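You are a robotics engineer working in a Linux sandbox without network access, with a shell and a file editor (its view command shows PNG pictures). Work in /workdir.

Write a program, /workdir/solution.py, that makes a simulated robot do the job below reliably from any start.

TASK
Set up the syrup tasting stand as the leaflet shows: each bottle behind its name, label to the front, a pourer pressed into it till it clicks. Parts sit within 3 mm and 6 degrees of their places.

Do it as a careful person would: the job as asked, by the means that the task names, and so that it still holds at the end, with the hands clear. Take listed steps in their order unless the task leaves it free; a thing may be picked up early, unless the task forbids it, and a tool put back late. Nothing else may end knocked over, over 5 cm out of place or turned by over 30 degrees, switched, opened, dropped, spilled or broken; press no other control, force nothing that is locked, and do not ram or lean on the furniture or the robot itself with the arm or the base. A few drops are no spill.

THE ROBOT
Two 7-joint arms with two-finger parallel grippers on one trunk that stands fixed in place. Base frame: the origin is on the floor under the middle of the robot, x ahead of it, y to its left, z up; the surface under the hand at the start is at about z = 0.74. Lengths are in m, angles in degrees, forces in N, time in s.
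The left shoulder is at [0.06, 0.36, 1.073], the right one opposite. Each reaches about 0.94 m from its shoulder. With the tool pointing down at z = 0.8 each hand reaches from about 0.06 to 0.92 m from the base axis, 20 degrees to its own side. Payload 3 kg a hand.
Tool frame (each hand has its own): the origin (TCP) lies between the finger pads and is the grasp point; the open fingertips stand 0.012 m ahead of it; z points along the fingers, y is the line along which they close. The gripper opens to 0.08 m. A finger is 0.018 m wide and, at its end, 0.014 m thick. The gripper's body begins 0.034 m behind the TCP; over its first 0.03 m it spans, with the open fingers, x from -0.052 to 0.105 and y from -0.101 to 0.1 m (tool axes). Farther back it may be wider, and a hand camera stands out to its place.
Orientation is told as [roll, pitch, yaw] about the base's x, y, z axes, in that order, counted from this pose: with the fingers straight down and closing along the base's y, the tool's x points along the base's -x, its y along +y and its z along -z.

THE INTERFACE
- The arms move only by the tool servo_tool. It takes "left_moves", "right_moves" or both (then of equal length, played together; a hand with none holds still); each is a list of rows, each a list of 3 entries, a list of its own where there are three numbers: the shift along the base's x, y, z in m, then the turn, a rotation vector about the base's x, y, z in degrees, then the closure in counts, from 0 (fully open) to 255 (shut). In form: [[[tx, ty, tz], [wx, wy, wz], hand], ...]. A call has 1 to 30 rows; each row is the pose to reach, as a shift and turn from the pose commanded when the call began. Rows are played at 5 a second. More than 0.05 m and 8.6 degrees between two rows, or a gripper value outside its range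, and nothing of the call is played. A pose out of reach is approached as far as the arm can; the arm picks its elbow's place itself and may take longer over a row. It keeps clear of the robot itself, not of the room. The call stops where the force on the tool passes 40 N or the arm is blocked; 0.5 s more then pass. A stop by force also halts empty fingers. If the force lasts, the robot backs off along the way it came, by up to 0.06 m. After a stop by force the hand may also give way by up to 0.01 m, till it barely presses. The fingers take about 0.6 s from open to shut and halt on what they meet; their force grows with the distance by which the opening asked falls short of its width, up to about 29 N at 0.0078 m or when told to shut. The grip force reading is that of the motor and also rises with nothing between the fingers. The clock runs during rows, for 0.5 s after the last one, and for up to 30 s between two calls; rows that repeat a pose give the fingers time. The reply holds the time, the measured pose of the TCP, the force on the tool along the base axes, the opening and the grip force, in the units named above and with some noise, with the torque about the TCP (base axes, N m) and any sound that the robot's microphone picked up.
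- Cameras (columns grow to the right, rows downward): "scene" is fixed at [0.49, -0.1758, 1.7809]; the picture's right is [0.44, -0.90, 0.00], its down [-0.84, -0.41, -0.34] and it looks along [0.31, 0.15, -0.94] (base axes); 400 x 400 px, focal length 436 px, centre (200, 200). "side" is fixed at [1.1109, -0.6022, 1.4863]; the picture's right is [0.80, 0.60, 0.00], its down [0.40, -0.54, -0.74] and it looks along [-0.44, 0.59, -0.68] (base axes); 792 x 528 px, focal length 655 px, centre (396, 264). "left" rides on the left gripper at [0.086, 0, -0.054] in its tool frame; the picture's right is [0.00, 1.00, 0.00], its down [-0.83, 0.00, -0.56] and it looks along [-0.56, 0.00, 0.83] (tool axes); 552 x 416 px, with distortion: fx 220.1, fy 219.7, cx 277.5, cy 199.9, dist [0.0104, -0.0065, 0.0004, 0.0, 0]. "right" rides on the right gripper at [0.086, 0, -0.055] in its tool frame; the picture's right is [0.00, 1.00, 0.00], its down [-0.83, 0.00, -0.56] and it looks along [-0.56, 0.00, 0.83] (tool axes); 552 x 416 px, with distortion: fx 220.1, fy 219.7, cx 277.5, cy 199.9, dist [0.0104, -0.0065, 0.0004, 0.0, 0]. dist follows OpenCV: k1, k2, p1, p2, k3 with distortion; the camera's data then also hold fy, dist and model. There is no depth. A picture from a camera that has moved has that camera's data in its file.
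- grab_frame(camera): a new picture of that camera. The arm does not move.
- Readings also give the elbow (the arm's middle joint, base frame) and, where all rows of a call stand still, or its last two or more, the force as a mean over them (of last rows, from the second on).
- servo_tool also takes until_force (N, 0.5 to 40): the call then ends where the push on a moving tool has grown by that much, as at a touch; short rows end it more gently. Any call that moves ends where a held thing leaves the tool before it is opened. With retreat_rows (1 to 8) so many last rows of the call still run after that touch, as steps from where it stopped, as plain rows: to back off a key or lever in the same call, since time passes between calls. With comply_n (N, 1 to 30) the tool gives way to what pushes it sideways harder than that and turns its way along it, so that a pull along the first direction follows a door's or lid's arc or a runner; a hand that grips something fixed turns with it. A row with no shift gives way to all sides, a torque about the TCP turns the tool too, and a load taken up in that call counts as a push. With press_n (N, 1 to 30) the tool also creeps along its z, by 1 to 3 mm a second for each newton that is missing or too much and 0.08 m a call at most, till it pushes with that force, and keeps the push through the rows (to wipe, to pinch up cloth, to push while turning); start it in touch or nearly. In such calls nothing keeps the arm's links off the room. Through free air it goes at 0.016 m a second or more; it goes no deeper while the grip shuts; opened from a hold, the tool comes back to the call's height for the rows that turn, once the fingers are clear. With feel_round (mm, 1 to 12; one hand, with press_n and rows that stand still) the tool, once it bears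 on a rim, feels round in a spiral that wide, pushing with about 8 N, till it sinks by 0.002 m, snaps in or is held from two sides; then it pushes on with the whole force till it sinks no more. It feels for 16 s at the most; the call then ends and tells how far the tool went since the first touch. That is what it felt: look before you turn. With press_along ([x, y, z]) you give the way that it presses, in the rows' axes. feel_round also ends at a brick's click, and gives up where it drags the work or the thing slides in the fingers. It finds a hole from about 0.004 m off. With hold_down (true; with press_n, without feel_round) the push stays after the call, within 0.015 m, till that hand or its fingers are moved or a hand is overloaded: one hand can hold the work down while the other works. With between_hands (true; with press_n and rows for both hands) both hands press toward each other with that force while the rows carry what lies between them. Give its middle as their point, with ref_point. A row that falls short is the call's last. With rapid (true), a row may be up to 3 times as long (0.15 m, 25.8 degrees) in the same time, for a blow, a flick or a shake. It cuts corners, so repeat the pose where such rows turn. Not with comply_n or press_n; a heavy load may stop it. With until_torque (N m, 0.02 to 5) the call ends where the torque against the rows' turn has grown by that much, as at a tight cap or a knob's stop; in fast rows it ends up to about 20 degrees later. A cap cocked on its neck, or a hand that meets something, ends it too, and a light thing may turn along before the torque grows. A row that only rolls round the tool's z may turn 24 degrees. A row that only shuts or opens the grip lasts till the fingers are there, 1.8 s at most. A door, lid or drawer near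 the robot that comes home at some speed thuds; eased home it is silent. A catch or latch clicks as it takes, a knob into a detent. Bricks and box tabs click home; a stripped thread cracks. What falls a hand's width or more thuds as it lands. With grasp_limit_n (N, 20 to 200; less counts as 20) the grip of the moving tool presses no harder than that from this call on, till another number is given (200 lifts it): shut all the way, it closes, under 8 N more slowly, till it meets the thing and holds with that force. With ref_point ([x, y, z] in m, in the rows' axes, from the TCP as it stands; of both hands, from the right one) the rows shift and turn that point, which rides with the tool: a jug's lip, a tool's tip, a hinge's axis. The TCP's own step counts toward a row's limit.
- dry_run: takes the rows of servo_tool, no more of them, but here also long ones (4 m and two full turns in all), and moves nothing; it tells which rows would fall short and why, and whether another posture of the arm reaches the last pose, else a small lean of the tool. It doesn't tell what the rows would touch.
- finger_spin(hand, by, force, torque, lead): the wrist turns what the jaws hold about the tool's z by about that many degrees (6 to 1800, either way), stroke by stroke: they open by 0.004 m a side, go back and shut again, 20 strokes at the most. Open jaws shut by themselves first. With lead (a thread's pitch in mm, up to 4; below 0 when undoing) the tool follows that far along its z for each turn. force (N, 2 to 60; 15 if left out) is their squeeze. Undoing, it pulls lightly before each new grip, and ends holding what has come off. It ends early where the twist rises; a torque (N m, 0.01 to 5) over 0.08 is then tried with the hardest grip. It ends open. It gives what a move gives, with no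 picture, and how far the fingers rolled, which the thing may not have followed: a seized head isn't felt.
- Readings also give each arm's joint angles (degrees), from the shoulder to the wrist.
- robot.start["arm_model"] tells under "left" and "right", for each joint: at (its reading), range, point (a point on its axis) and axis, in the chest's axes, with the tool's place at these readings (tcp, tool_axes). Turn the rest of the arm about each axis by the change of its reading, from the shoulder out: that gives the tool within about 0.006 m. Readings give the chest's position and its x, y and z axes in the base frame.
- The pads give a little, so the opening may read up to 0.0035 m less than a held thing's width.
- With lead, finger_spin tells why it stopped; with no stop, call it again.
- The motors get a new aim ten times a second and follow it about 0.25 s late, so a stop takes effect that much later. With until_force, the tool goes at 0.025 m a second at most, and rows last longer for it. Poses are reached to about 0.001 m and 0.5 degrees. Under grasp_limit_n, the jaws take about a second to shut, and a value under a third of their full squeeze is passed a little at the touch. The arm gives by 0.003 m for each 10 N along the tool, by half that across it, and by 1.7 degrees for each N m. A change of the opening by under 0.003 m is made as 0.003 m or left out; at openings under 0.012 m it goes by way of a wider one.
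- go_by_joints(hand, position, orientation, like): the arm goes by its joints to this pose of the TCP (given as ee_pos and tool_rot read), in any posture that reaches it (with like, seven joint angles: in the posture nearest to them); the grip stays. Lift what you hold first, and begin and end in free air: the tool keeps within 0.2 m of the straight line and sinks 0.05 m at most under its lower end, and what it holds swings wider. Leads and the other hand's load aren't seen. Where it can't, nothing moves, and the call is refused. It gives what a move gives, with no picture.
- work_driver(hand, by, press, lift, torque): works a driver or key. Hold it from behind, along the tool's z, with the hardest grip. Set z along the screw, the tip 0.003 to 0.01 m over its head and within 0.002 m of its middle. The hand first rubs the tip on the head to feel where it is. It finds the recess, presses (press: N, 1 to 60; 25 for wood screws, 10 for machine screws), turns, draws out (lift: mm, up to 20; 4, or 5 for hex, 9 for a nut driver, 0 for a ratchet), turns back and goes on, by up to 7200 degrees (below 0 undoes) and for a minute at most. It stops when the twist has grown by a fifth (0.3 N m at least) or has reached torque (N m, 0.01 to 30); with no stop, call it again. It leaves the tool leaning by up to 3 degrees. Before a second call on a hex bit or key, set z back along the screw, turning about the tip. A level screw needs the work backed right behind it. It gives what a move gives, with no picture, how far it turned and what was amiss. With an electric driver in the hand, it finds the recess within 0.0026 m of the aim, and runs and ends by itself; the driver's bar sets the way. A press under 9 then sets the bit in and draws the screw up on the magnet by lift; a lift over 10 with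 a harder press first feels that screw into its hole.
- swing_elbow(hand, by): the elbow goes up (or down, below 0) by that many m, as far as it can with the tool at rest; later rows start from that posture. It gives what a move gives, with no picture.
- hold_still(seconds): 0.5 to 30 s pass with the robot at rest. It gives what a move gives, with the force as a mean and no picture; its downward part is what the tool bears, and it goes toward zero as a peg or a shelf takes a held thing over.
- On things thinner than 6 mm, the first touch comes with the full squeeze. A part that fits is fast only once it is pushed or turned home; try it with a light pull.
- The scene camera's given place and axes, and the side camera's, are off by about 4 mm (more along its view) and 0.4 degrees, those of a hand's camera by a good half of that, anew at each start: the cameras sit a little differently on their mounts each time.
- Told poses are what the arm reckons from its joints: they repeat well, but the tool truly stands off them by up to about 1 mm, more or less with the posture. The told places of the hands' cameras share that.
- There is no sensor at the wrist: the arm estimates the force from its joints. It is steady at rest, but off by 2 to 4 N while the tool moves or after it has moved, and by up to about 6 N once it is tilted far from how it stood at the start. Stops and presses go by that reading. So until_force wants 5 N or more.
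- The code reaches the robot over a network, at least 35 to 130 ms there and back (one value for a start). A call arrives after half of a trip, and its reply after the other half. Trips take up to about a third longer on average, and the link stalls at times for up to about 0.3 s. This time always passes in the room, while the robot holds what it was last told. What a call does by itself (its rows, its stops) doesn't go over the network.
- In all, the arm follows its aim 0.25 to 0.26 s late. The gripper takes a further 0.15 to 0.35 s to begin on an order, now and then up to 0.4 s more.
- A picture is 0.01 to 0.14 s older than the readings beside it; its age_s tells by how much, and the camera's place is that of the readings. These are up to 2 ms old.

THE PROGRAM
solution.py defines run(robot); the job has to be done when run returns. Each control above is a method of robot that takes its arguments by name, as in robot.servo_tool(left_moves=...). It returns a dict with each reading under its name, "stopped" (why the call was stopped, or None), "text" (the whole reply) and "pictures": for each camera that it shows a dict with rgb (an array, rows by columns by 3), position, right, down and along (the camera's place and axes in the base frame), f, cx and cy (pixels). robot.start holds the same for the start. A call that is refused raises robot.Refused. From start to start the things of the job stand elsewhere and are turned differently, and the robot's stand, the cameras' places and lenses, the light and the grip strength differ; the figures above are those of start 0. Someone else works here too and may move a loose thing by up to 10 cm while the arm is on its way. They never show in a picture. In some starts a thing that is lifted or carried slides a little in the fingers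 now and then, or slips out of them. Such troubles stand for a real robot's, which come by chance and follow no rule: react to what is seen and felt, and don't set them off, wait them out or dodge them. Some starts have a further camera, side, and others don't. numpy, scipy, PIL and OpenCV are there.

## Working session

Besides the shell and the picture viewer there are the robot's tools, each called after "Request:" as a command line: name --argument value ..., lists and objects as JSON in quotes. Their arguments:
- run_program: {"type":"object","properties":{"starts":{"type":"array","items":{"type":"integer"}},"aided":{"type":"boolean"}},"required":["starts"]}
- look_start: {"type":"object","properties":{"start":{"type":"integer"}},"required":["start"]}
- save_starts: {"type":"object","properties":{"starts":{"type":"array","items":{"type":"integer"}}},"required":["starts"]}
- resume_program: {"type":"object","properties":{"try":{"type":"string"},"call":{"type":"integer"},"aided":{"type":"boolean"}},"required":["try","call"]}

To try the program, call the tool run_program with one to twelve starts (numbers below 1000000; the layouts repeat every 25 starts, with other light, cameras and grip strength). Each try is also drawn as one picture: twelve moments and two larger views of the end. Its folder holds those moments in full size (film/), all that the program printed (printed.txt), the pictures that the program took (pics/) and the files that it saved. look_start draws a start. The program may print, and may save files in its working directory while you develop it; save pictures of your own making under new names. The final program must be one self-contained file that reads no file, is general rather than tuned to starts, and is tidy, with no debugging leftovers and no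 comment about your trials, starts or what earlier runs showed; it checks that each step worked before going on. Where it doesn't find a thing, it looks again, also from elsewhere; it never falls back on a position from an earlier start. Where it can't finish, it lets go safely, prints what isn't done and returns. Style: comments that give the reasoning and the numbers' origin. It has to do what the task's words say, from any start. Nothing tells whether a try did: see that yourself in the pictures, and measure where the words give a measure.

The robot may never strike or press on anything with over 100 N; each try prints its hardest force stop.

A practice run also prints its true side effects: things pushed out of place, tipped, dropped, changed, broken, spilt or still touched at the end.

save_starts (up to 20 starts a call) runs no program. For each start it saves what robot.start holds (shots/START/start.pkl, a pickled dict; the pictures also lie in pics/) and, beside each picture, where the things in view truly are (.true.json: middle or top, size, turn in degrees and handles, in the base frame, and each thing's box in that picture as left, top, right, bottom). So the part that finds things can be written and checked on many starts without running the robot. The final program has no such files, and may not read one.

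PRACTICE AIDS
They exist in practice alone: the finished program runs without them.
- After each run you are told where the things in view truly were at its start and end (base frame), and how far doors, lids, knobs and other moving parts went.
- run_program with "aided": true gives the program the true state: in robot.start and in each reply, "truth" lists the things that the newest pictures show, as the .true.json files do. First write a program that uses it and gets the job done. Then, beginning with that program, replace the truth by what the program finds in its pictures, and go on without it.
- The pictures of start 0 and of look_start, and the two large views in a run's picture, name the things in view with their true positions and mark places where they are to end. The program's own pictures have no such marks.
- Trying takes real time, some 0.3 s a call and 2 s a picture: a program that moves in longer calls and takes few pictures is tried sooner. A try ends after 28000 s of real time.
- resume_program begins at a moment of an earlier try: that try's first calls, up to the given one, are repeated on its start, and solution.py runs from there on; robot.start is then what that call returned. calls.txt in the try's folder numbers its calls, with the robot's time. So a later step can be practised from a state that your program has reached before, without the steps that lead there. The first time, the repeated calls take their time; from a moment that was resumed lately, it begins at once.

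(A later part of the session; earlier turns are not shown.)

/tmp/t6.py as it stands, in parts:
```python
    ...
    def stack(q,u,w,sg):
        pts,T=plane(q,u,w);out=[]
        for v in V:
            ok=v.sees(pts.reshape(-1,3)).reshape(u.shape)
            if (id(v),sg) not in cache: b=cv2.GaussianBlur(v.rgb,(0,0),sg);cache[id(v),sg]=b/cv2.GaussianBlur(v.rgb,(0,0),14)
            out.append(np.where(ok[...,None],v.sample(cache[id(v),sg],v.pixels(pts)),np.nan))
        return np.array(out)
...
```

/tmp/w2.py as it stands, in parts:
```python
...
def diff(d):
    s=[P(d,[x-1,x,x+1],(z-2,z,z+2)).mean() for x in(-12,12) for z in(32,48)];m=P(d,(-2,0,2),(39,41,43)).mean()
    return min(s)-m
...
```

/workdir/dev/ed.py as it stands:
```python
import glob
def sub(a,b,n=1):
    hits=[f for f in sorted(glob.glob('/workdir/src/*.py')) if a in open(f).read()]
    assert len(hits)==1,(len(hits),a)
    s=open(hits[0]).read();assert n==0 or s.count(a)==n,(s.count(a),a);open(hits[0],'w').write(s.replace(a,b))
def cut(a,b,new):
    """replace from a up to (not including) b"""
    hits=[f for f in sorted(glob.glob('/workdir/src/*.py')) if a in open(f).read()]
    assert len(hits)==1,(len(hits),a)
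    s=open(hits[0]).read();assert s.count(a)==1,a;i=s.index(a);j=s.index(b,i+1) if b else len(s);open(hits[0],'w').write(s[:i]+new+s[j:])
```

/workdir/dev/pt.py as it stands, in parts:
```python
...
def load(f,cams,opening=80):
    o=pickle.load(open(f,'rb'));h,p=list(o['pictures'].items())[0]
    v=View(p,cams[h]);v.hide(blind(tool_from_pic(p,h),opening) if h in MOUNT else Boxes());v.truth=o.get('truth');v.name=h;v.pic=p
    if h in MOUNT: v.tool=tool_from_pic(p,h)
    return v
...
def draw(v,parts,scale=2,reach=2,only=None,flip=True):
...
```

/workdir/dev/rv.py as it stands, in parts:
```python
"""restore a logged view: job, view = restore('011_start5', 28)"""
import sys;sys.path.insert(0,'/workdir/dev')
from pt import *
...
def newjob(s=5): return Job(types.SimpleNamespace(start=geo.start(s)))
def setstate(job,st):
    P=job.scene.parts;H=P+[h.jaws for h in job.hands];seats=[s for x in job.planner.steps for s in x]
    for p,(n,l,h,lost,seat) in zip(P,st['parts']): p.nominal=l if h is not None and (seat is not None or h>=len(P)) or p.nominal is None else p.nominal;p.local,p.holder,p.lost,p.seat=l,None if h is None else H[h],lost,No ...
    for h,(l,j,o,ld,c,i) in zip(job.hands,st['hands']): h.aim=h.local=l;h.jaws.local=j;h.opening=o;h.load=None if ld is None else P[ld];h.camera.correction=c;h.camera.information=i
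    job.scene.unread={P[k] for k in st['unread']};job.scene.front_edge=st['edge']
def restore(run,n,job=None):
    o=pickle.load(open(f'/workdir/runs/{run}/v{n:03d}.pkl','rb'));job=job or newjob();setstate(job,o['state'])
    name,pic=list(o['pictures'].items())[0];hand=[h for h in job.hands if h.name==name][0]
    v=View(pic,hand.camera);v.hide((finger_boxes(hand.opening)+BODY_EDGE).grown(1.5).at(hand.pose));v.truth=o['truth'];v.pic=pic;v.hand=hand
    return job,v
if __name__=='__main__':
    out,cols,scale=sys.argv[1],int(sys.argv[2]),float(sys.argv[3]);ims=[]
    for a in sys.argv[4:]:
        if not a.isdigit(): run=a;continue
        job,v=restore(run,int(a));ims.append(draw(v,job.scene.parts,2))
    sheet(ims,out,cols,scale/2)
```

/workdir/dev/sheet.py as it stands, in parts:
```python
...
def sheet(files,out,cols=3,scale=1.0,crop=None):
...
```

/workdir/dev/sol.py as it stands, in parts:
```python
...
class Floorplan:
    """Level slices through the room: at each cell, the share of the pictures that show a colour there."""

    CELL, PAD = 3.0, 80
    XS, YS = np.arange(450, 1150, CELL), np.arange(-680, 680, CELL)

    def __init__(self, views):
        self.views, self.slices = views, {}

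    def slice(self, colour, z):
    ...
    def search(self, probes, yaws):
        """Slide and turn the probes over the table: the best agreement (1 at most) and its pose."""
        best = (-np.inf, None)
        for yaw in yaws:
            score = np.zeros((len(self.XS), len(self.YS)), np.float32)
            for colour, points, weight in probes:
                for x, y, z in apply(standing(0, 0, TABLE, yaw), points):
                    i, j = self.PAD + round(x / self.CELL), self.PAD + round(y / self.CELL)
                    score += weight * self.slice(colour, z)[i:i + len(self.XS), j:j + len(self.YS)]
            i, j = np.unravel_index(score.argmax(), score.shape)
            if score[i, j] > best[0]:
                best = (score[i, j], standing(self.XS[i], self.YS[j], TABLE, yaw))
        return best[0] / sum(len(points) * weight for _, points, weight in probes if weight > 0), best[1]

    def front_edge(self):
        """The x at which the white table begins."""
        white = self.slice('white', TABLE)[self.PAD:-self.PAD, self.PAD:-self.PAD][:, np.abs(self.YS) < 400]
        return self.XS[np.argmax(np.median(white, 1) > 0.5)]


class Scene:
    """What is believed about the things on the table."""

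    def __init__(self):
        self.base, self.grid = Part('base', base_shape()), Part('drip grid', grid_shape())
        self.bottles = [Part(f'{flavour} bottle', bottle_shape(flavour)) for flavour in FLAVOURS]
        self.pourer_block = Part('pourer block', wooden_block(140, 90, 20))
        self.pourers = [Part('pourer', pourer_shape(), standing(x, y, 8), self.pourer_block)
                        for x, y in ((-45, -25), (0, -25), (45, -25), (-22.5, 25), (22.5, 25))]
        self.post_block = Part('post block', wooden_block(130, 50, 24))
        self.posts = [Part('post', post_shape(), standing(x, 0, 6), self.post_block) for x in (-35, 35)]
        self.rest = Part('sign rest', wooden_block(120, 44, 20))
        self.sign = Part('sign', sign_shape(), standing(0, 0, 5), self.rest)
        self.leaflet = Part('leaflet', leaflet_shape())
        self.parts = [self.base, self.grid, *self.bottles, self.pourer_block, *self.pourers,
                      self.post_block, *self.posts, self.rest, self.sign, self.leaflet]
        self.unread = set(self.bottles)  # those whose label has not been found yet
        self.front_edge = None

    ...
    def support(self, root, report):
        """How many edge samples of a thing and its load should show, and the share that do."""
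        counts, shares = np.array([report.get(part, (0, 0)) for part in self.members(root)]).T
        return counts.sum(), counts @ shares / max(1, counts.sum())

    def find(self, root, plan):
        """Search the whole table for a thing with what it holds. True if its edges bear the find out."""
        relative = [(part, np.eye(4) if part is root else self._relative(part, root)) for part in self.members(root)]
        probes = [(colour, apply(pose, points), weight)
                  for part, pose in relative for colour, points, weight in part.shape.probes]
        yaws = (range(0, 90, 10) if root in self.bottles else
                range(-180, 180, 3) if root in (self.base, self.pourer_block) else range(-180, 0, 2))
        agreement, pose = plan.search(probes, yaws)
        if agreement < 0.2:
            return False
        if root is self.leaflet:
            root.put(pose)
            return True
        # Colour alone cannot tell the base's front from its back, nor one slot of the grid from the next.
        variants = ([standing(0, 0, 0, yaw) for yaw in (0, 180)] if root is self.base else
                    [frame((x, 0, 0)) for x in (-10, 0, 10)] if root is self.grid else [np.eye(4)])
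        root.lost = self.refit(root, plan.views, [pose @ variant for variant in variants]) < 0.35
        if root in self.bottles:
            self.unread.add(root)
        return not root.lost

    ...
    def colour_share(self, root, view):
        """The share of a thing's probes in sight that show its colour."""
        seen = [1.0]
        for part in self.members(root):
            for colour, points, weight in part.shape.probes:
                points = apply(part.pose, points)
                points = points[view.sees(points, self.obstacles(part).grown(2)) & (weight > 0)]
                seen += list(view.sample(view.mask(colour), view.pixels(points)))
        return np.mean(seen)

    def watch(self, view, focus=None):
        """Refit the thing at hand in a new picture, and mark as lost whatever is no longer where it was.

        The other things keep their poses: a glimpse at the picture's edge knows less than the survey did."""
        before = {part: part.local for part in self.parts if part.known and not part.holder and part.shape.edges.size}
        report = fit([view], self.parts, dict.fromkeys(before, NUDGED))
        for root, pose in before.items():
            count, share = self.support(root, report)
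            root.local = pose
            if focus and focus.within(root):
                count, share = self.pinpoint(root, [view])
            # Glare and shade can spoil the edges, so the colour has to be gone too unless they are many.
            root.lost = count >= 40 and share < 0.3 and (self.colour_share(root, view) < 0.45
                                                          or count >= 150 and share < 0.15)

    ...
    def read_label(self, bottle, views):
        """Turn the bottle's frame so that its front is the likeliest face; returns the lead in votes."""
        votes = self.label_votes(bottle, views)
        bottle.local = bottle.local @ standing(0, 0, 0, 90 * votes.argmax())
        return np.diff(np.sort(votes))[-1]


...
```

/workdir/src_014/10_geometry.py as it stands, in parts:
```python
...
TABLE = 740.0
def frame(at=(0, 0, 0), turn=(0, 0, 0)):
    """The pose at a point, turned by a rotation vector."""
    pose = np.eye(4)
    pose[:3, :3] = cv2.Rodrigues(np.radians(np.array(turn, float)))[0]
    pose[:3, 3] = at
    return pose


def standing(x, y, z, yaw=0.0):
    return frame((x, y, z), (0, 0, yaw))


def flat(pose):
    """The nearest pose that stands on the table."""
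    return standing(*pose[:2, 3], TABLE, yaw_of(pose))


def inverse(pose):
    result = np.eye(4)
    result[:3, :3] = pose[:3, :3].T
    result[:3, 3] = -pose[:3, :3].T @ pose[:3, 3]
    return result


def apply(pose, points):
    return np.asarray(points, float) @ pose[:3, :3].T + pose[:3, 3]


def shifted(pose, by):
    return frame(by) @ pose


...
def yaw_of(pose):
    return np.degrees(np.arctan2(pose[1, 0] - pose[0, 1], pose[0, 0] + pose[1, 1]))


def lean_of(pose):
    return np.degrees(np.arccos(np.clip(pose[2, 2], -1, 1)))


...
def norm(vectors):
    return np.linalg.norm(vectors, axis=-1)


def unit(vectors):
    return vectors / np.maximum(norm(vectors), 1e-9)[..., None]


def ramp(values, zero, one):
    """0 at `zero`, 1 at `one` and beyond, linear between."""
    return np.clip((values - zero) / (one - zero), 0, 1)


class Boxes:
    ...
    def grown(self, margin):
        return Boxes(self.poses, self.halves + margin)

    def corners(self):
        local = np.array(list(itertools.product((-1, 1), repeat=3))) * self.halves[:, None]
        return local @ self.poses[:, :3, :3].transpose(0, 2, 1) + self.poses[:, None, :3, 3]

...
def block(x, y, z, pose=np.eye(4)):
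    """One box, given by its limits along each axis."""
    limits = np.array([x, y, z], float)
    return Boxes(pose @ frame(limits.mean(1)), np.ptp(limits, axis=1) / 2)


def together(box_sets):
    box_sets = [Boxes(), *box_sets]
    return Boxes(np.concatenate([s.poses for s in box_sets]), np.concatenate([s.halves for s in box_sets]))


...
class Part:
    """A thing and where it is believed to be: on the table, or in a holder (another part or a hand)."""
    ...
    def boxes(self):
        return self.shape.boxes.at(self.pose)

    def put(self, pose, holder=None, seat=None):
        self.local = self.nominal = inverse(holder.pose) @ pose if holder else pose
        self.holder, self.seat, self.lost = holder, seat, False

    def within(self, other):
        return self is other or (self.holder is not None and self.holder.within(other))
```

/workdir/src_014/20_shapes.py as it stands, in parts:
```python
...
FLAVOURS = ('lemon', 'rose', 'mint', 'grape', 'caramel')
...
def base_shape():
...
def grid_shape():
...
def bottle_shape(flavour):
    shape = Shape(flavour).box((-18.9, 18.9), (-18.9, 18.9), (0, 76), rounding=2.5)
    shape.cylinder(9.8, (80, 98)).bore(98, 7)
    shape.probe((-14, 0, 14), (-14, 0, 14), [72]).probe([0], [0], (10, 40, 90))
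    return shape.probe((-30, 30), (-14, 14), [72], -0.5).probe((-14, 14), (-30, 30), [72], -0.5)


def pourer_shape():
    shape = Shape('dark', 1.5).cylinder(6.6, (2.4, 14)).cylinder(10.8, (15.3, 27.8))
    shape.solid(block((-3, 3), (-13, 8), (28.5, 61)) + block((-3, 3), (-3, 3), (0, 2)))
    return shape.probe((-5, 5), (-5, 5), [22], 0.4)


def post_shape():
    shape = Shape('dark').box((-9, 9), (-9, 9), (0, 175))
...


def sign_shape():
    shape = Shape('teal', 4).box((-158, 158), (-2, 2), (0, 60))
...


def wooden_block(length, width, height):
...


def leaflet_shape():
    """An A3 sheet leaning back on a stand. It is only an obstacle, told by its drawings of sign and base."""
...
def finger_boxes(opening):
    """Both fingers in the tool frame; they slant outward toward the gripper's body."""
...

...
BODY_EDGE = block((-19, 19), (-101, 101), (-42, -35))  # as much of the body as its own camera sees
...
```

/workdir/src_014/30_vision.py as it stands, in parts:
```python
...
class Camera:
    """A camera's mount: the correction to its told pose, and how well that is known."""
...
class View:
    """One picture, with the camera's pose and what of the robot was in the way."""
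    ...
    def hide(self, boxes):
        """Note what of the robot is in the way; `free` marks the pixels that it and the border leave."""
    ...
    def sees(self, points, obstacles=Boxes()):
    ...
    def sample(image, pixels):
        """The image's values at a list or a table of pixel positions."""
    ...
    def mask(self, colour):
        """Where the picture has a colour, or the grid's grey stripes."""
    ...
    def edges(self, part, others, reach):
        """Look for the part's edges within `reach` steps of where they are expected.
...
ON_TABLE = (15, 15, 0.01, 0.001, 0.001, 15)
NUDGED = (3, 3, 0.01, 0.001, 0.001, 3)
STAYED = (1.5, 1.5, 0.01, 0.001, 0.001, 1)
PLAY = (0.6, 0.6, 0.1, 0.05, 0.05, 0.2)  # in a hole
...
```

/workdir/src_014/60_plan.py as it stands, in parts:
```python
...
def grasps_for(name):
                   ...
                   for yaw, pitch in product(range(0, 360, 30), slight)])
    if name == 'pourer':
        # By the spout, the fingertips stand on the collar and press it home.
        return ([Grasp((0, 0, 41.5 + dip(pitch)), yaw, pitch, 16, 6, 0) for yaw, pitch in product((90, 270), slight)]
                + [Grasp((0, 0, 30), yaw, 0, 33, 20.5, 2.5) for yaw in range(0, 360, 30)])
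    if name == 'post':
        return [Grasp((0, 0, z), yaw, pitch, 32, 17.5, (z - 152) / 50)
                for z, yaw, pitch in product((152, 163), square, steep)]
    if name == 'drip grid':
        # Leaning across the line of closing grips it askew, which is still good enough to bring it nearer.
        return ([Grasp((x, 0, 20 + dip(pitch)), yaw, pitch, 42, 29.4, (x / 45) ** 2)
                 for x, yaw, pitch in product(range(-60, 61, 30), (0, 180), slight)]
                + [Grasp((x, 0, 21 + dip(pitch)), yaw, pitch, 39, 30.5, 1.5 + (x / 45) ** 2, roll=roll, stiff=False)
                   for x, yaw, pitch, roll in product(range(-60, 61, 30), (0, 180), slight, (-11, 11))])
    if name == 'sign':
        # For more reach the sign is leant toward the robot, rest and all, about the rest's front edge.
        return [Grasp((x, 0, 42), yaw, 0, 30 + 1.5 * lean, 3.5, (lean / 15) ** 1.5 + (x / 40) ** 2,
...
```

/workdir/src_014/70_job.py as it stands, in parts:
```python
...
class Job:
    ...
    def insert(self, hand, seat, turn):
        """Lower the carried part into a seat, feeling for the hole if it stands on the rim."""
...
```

```bash
cd /workdir && python3 - <<'E'
s=open('/tmp/e.py').read()
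i=s.index("sub('''    prior = block_diag(")
s=s[:i].replace("np.allclose(self.local, flat(self.local), atol=0.02)","lean_of(self.local) < 1 and abs(self.local[2, 3] - TABLE) < 0.5")
s+=r'''
sub("""                    pose, sign = (view.pose, -1) if mover is view.camera else (mover.pose, 1)
""","""                    pose, sign = (view.pose, -1) if mover is view.camera else (pivot(mover), 1)
""")
sub("""            if mover in loose:
                mover.local = mover.local @ frame(change[:3], change[3:])
""","""            if mover in loose:
                about = inverse(mover.pose) @ pivot(mover)
                mover.local = mover.local @ about @ frame(change[:3], change[3:]) @ inverse(about)
""")
sub("""def fit(views, parts, loose, cameras=()""","""def pivot(part):
    return part.pose if part.holder else frame(part.pose[:3, 3])


def fit(views, parts, loose, cameras=()""")
'''
open('/tmp/e.py','w').write(s)
E
python3 /tmp/e.py && cat > src/40_scene.py <<'E'


class Floorplan:
    """Level slices through the room: at each cell, the share of the pictures that show a colour there."""

    CELL, PAD = 3.0, 80
    XS, YS = np.arange(450, 1150, CELL), np.arange(-680, 680, CELL)

    def __init__(self, views):
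        self.views, self.slices = views, {}

    def slice(self, colour, z):
        z = 2 * round(z / 2)
        if (colour, z) not in self.slices:
            points = np.stack(np.meshgrid(self.XS, self.YS, [z], indexing='ij'), -1)[:, :, 0]
            votes, voters = 0, 0
            for view in self.views:
                pixels = view.pixels(points)
                free = view.sample(view.free, pixels)
                votes, voters = votes + free * view.sample(view.mask(colour), pixels), voters + free
            # One picture alone cannot tell how far away a colour is.
            self.slices[colour, z] = np.pad(votes / np.maximum(voters, 2.5), self.PAD)
        return self.slices[colour, z]

    def search(self, probes, yaws):
        """Slide and turn the probes over the table: the best agreement (1 at most) and its pose."""
        best = (-np.inf, None)
        for yaw in yaws:
            score = np.zeros((len(self.XS), len(self.YS)), np.float32)
            for colour, points, weight in probes:
                for x, y, z in apply(standing(0, 0, TABLE, yaw), points):
                    i, j = self.PAD + round(x / self.CELL), self.PAD + round(y / self.CELL)
                    score += weight * self.slice(colour, z)[i:i + len(self.XS), j:j + len(self.YS)]
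            i, j = np.unravel_index(score.argmax(), score.shape)
            if score[i, j] > best[0]:
                best = (score[i, j], standing(self.XS[i], self.YS[j], TABLE, yaw))
        return best[0] / sum(len(points) * weight for _, points, weight in probes if weight > 0), best[1]

    def tumble(self, shape, taken):
        """A few poses, in any attitude, in which a shape fills a blob of its colour that nothing known explains."""
        probes, random = shape.cloud(), np.random.default_rng(len(self.views))
        cell = np.array([self.CELL, self.CELL, 4])
        origin = np.array([self.XS[0], self.YS[0], TABLE - 2]) - self.PAD * cell * (1, 1, 0)
        votes = np.stack([self.slice(probes[0][0], origin[2] + k * cell[2]) for k in range(36)], -1)
        votes[..., [0, -1]] = 0
        cells = np.argwhere(votes > 0.3)
        for some in np.array_split(cells, len(cells) // 20000 + 1):
            votes[tuple(some[taken.contain(origin + some * cell)].T)] = 0
        chances = votes[tuple(cells.T)].astype(float) ** 6
        if not chances.any():
            return []
        points = np.vstack([points for _, points, _ in probes])
        weights = np.concatenate([[weight] * len(points) for _, points, weight in probes])
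        middle = points[weights > 0].mean(0)

        def agreement(turns, places):
            at = (points - middle) @ turns.as_matrix().transpose(0, 2, 1) + places[:, None]
            index = np.rint((at - origin) / cell).astype(int).clip(0, np.subtract(votes.shape, 1))
            return votes[tuple(index.T)].T @ weights

        # Of many random poses the better ones climb on in ever smaller random steps.
        places = origin + cell * random.choice(cells, 6000, p=chances / chances.sum())
        turns = Rotation.random(len(places), random)
        scores, size = agreement(turns, places), norm(points - middle).max()
        for count, step in zip(np.geomspace(1500, 60, 80).astype(int), np.geomspace(12, 1.5, 80)):
            keep = np.argsort(-scores)[:count]
            scores, places, turns = scores[keep], places[keep], turns[keep]
            tried = (Rotation.from_rotvec(random.normal(0, step / size, (count, 3))) * turns,
                     places + random.normal(0, step / 2, (count, 3)))
            gain = agreement(*tried) - scores
            turns[gain > 0], places[gain > 0] = (values[gain > 0] for values in tried)
            scores += np.maximum(gain, 0)
        poses = []
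        for k in np.argsort(-scores):
            pose = frame(places[k], turns[int(k)].as_rotvec(degrees=True)) @ frame(-middle)
            if all(norm(apply(pose, points) - apply(other, points)).mean() > 8 for other in poses):
                poses.append(pose)
        return poses[:5]

    def front_edge(self):
        """The x at which the white table begins."""
        white = self.slice('white', TABLE)[self.PAD:-self.PAD, self.PAD:-self.PAD][:, np.abs(self.YS) < 400]
        return self.XS[np.argmax(np.median(white, 1) > 0.5)]


class Scene:
    """What is believed about the things on the table."""

    def __init__(self):
        self.base, self.grid = Part('base', base_shape()), Part('drip grid', grid_shape())
        self.bottles = [Part(f'{flavour} bottle', bottle_shape(flavour)) for flavour in FLAVOURS]
        self.pourer_block = Part('pourer block', wooden_block(140, 90, 20))
        self.pourers = [Part('pourer', pourer_shape(), standing(x, y, 8), self.pourer_block)
                        for x, y in ((-45, -25), (0, -25), (45, -25), (-22.5, 25), (22.5, 25))]
        self.post_block = Part('post block', wooden_block(130, 50, 24))
        self.posts = [Part('post', post_shape(), standing(x, 0, 6), self.post_block) for x in (-35, 35)]
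        self.rest = Part('sign rest', wooden_block(120, 44, 20))
        self.sign = Part('sign', sign_shape(), standing(0, 0, 5), self.rest)
        self.leaflet = Part('leaflet', leaflet_shape())
        self.kit = [self.grid, *self.bottles, *self.pourers, *self.posts, self.sign]
        self.parts = [self.base, self.pourer_block, self.post_block, self.rest, self.leaflet, *self.kit]
        self.unread = set(self.bottles)  # those whose label has not been found yet
        self.alarms = []  # things that seemed gone: the part, its pose and the eye
        self.front_edge = None

    def members(self, root):
        return [part for part in self.parts if part.within(root) and (part is root or not part.lost)]

    def obstacles(self, *without, exactly=None):
        return together(part.boxes for part in self.parts
                        if part.known and part is not exactly and not any(part.within(other) for other in without))

    def beyond_edge(self):
        return block((0, self.front_edge), (-900, 900), (TABLE, TABLE + 1))

    def loose(self):
        """The parts that stand safely on the bare table, and may be set aside."""
        return [part for part in (self.grid, *self.bottles) if part.stands]

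    def astray(self):
        """The parts that have fallen, and lie or stand where they should not."""
        return [part for part in self.kit if part.known and not part.holder and part not in self.loose()]

    def support(self, root, report):
        """How many edge samples of a thing and its load should show, and the share that do."""
        counts, shares = np.array([report.get(part, (0, 0)) for part in self.members(root)]).T
        return counts.sum(), counts @ shares / max(1, counts.sum())

    def find(self, root, plan):
        """Search the whole table for a thing with what it holds. True if its edges bear the find out."""
        last, tries = root.local, []
        probes = [(colour, apply(self._relative(part, root), points), weight)
                  for part in self.members(root) for colour, points, weight in part.shape.probes]
        yaws = (range(0, 90, 10) if root in self.bottles else
                range(-180, 180, 3) if root in (self.base, self.pourer_block) else range(-180, 0, 2))
        agreement, pose = plan.search(probes, yaws)
        if root is self.leaflet and agreement > 0.2:
            root.put(pose)
        if root is self.leaflet:
            return root.known
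        # Colour alone cannot tell the base's front from its back, nor one slot of the grid from the next.
        variants = ([standing(0, 0, 0, yaw) for yaw in (0, 180)] if root is self.base else
                    [frame((x, 0, 0)) for x in (-10, 0, 10)] if root is self.grid else [np.eye(4)])
        guesses = [(pose @ variant, ON_TABLE) for variant in variants]
        if last is not None:
            guesses.append((flat(last), ON_TABLE))
        if last is not None and root in self.kit:
            poses = [last, *plan.tumble(root.shape, self.obstacles(root).grown(3))]
            guesses += [(pose @ variant, TUMBLED) for pose in poses for variant in variants]
        for guess, doubt in guesses:
            root.put(guess)
            count, share = self.support(root, fit(plan.views, self.parts, {root: doubt}))
            # With more freedom any fit gets a little better.
            tries.append((count * share * (1 if doubt is TUMBLED else 1.15), share, root.local))
        _, share, pose = max(tries, key=lambda entry: entry[0] * entry[1])
        if share < 0.35:
            root.local, root.lost = last, True
            return False
        root.put(flat(pose) if lean_of(pose) < 4 and abs(pose[2, 3] - TABLE) < 4 else pose)
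        if root in self.bottles:
            self.unread.add(root)
        return True

    @staticmethod
    def _relative(part, root):
        return np.eye(4) if part is root else Scene._relative(part.holder, root) @ part.local

    def colour_share(self, root, view):
        """The share of a thing's probes in sight that show its colour."""
        seen = [1.0]
        for part in self.members(root):
            for colour, points, weight in part.shape.probes:
                points = apply(part.pose, points)
                points = points[view.sees(points, self.obstacles(part).grown(2)) & (weight > 0)]
                seen += list(view.sample(view.mask(colour), view.pixels(points)))
        return np.mean(seen)

    def watch(self, view, focus=None):
        """Refit the thing at hand in a new picture, and mark as lost whatever is no longer where it was.

        The other things keep their poses: a glimpse at the picture's edge knows less than the survey did."""
        before = {part: part.local for part in self.parts if part.known and not part.holder and part.shape.edges.size}
        report = fit([view], self.parts, dict.fromkeys(before, NUDGED)) if before else {}
        for root, pose in before.items():
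            root.local = pose
        for root, pose in before.items():
            count, share, moved = *self.support(root, report), False
            if focus and focus.within(root):
                count, share, moved = self.pinpoint(root, view)
            # Glare and shade can spoil the edges, so the colour has to be gone too unless they are many.
            gone = count >= 40 and share < 0.3 and (self.colour_share(root, view) < 0.45
                                                     or count >= 150 and share < 0.15)
            # If it has seemed gone from here before and was found in the same place, this view misleads.
            if (moved or gone) and not any(part is root and norm(eye - view.eye) < 40 and root.shape.apart(pose, was) < 6
                                           for part, was, eye in self.alarms):
                self.alarms.append((root, pose, view.eye))
                root.lost = True

    def pinpoint(self, root, view):
        """Refit a thing on the table, and what it holds within its play: the support, and whether it has moved."""
        start, held = root.local, [part for part in self.members(root) if part.holder]

        def attempt(guess, doubt, loose):
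            root.local = guess
            for part in held:
                part.local = part.nominal
            count, share = self.support(root, fit([view], self.parts, {root: doubt} | dict.fromkeys(loose, PLAY)))
            return count * share, root.local, count, share

        # A fit can stick on parallel edges a few millimetres off, so others start from around it.
        stayed = attempt(start, STAYED, ())
        ways = apply(standing(0, 0, 0, yaw_of(start)), 8 * np.array([0 * X, X, -X, Y, -Y]))
        met, pose, *_ = max((attempt(shifted(start, way), ON_TABLE, ()) for way in ways), key=lambda entry: entry[0])
        better = met > 1.2 * stayed[0] + 5
        moved = better and root.shape.apart(pose, start) > 6
        return *attempt(pose if better and not moved else start, STAYED, held)[2:], moved

    def label_votes(self, bottle, views):
        """For each face of a bottle, votes for (+) or against (-) the label: four patches of paper round an emblem."""
        spots = [(x + dx, -19.2, z + dz) for x, z in ((0, 41), (-12, 32), (12, 32), (-12, 48), (12, 48))
                 for dx, dz in itertools.product((-1, 0, 1), (-2, 0, 2))]
        votes, others = np.zeros(4), self.obstacles(bottle).grown(2)
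        for quarter, view in itertools.product(range(4), views):
            face = bottle.pose @ standing(0, 0, 0, 90 * quarter)
            points = apply(face, spots)
            sight = view.eye - points.mean(0)
            # A face seen from far, or at a grazing angle, is too blurred to have a full vote.
            weight = ramp(unit(sight) @ -face[:3, 1], 0.2, 0.4) * ramp(norm(sight), 800, 450)
            if weight and view.sees(points, others).all():
                # Paper is paler than the emblem by about 0.3 of white; mirror images on bare glaze by under 0.1.
                emblem, *paper = view.sample(view.rgb, view.pixels(points)).min(1).reshape(5, -1).mean(1)
                votes[quarter] += weight * np.clip((min(paper) - emblem - 0.08) / 0.07, -1, 1)
        return votes

    def read_label(self, bottle, views):
        """Turn the bottle's frame so that its front is the likeliest face; returns the lead in votes."""
        votes = self.label_votes(bottle, views)
        bottle.put(bottle.pose @ standing(0, 0, 0, 90 * votes.argmax()))
        return np.diff(np.sort(votes))[-1]
E
cat > /tmp/e.py <<'E'
import sys;sys.path.insert(0,'/workdir/dev')
from ed import *
sub('''    def resting(self, turn=(0, 0, 0)):''','''    def apart(self, pose, other):
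        """How far the shape's corners lie apart in two poses."""
        return norm(self.boxes.at(pose).corners() - self.boxes.at(other).corners()).max()

    def resting(self, turn=(0, 0, 0)):''')
E
python3 /tmp/e.py; tail -c 300 src/30_vision.py
cat > /tmp/t.py <<'E'
import sys;sys.path.insert(0,'/workdir/dev')
from rv import *
OLD=['base','drip grid']+[f+' bottle' for f in FLAVOURS]
cases=[('014_start31',(30,31,32),'caramel'),('014_start33',(31,32,33),'mint'),('014_start37',(13,14,15),'drip'),('014_start43',(42,43,44),'rose'),('014_start44',(28,29,30),'mint')]
fs=sorted(glob.glob('runs/013_start0/v*.pkl'));cases.append(('013_start0',[int(f[-7:-4]) for f in fs[-3:]],'rose'))
ims=[]
for run,ns,name in cases:
    job=newjob();V=[restore(run,n,job)[1] for n in ns];S=job.scene
    p=[p for p in S.parts if p.name.startswith(name)][0];t=time.time()
    ok=S.find(p,Floorplan(V));r=fit(V,S.parts,{p:(1e-3,)*6})
    T=[t for v in V for t in v.truth if name in t['name']][0]
    print(run,ok,r.get(p),f'{time.time()-t:.1f}s',p.boxes.limits().mean(0),apply(p.pose,p.shape.boxes.limits().mean(0))-1000*np.array(T['centre']),lean_of(p.pose),T.get('tilt'),p.pose[2,:3])
    ims+=[draw(v,S.parts,2,only=[p]) for v in V]
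sheet(ims,'v/a.png',3,0.4)
E
```

```text
 = (np.abs(offsets - rows @ step) < 1.0) & (clear > 0.3)
    owner = np.concatenate([[list(others).index(part)] * len(values) for part, values, _ in found])
    return {part: (int((owner == k).sum()), met[owner == k].sum() / max(1, (owner == k).sum()))
            for k, part in enumerate(others)}
```

```bash
cd /workdir && python3 - <<'E'
s=open('dev/rv.py').read()
i=s.index('def setstate');j=s.index('if __name__')
s=s[:i]+'''def setstate(job,st):
    pool=list(job.scene.parts);P=[]
    for n,*_ in st['parts']:
        p=[q for q in pool if q.name==n][0];pool.remove(p);P.append(p)
    H=P+[h.jaws for h in job.hands];seats=[s for x in job.planner.steps for s in x]
    for p,(n,l,h,lost,seat) in zip(P,st['parts']): p.nominal=l if h is not None and (seat is not None or h>=len(P)) or p.nominal is None else p.nominal;p.local,p.holder,p.lost,p.seat=l,None if h is None else H[h],lost,None if seat is None else seats[seat]
    for h,(l,j,o,ld,c,i) in zip(job.hands,st['hands']): h.aim=h.local=l;h.jaws.local=j;h.opening=o;h.load=None if ld is None else P[ld];h.camera.correction=c;h.camera.information=i
    job.scene.unread={P[k] for k in st['unread']};job.scene.front_edge=st['edge']
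_W={}
def white(run,name):
    if (run,name) not in _W:
        o=pickle.load(open(f'/workdir/runs/{run}/v{1 if name=="left" else 6:03d}.pkl','rb'));c=Camera(1,1);View(o['pictures'][name],c);_W[run,name]=c.white
    return _W[run,name]
def restore(run,n,job=None):
    o=pickle.load(open(f'/workdir/runs/{run}/v{n:03d}.pkl','rb'));job=job or newjob();setstate(job,o['state'])
    name,pic=list(o['pictures'].items())[0];hand=[h for h in job.hands if h.name==name][0];hand.camera.white=o['white'] if 'white' in o else white(run,name)
    v=View(pic,hand.camera);v.hide((finger_boxes(hand.opening)+BODY_EDGE).grown(1.5).at(hand.pose));v.truth=o['truth'];v.pic=pic;v.hand=hand
    return job,v
'''+s[j:]
open('dev/rv.py','w').write(s)
E
python3 /tmp/t.py
```

```text
014_start31 True (389, np.float64(0.4730077120822622)) 1.6s [743.82 274.15 789.  ] [-0.18  1.15 -0.  ] 2.016786123962658e-05 0 [-0. -0.  1.]
014_start33 True (260, np.float64(0.5230769230769231)) 1.5s [829.07 246.39 770.18] [ 1.53 -1.08  1.91] 91.4420011895769 90 [ 0.76  0.64 -0.03]
014_start37 True (1890, np.float64(0.8994708994708994)) 4.2s [859.16 -99.16 748.  ] [1.16 0.84 0.  ] 1.548605131859321e-05 0 [-0.  0.  1.]
014_start43 True (305, np.float64(0.6754098360655738)) 1.6s [768.23 222.92 761.43] [ 0.19 -0.03  1.42] 90.08983492646962 90 [ 1.    0.09 -0.  ]
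014_start44 True (344, np.float64(0.45058139534883723)) 1.5s [629.12 107.3  787.55] [ 0.82 -0.12  1.45] 90.52538449609919 90 [ 0.01  1.   -0.01]Traceback (most recent call last):
  File "/tmp/t.py", line 10, in <module>
    ok=S.find(p,Floorplan(V));r=fit(V,S.parts,{p:(1e-3,)*6})
                                ~~~^^^^^^^^^^^^^^^^^^^^^^^^^
  File "/workdir/dev/sol.py", line 590, in fit
    rows, offsets, clear = np.vstack(rows), *(np.concatenate([f[k] for f in found]) for k in (1, 2))
                           ~~~~~~~~~^^^^^^
    return _nx.concatenate(arrs, 0, dtype=dtype, casting=casting)
           ~~~~~~~~~~~~~~~^^^^^^^^^^^^^^^^^^^^^^^^^^^^^^^^^^^^^^^
ValueError: need at least one array to concatenate
```

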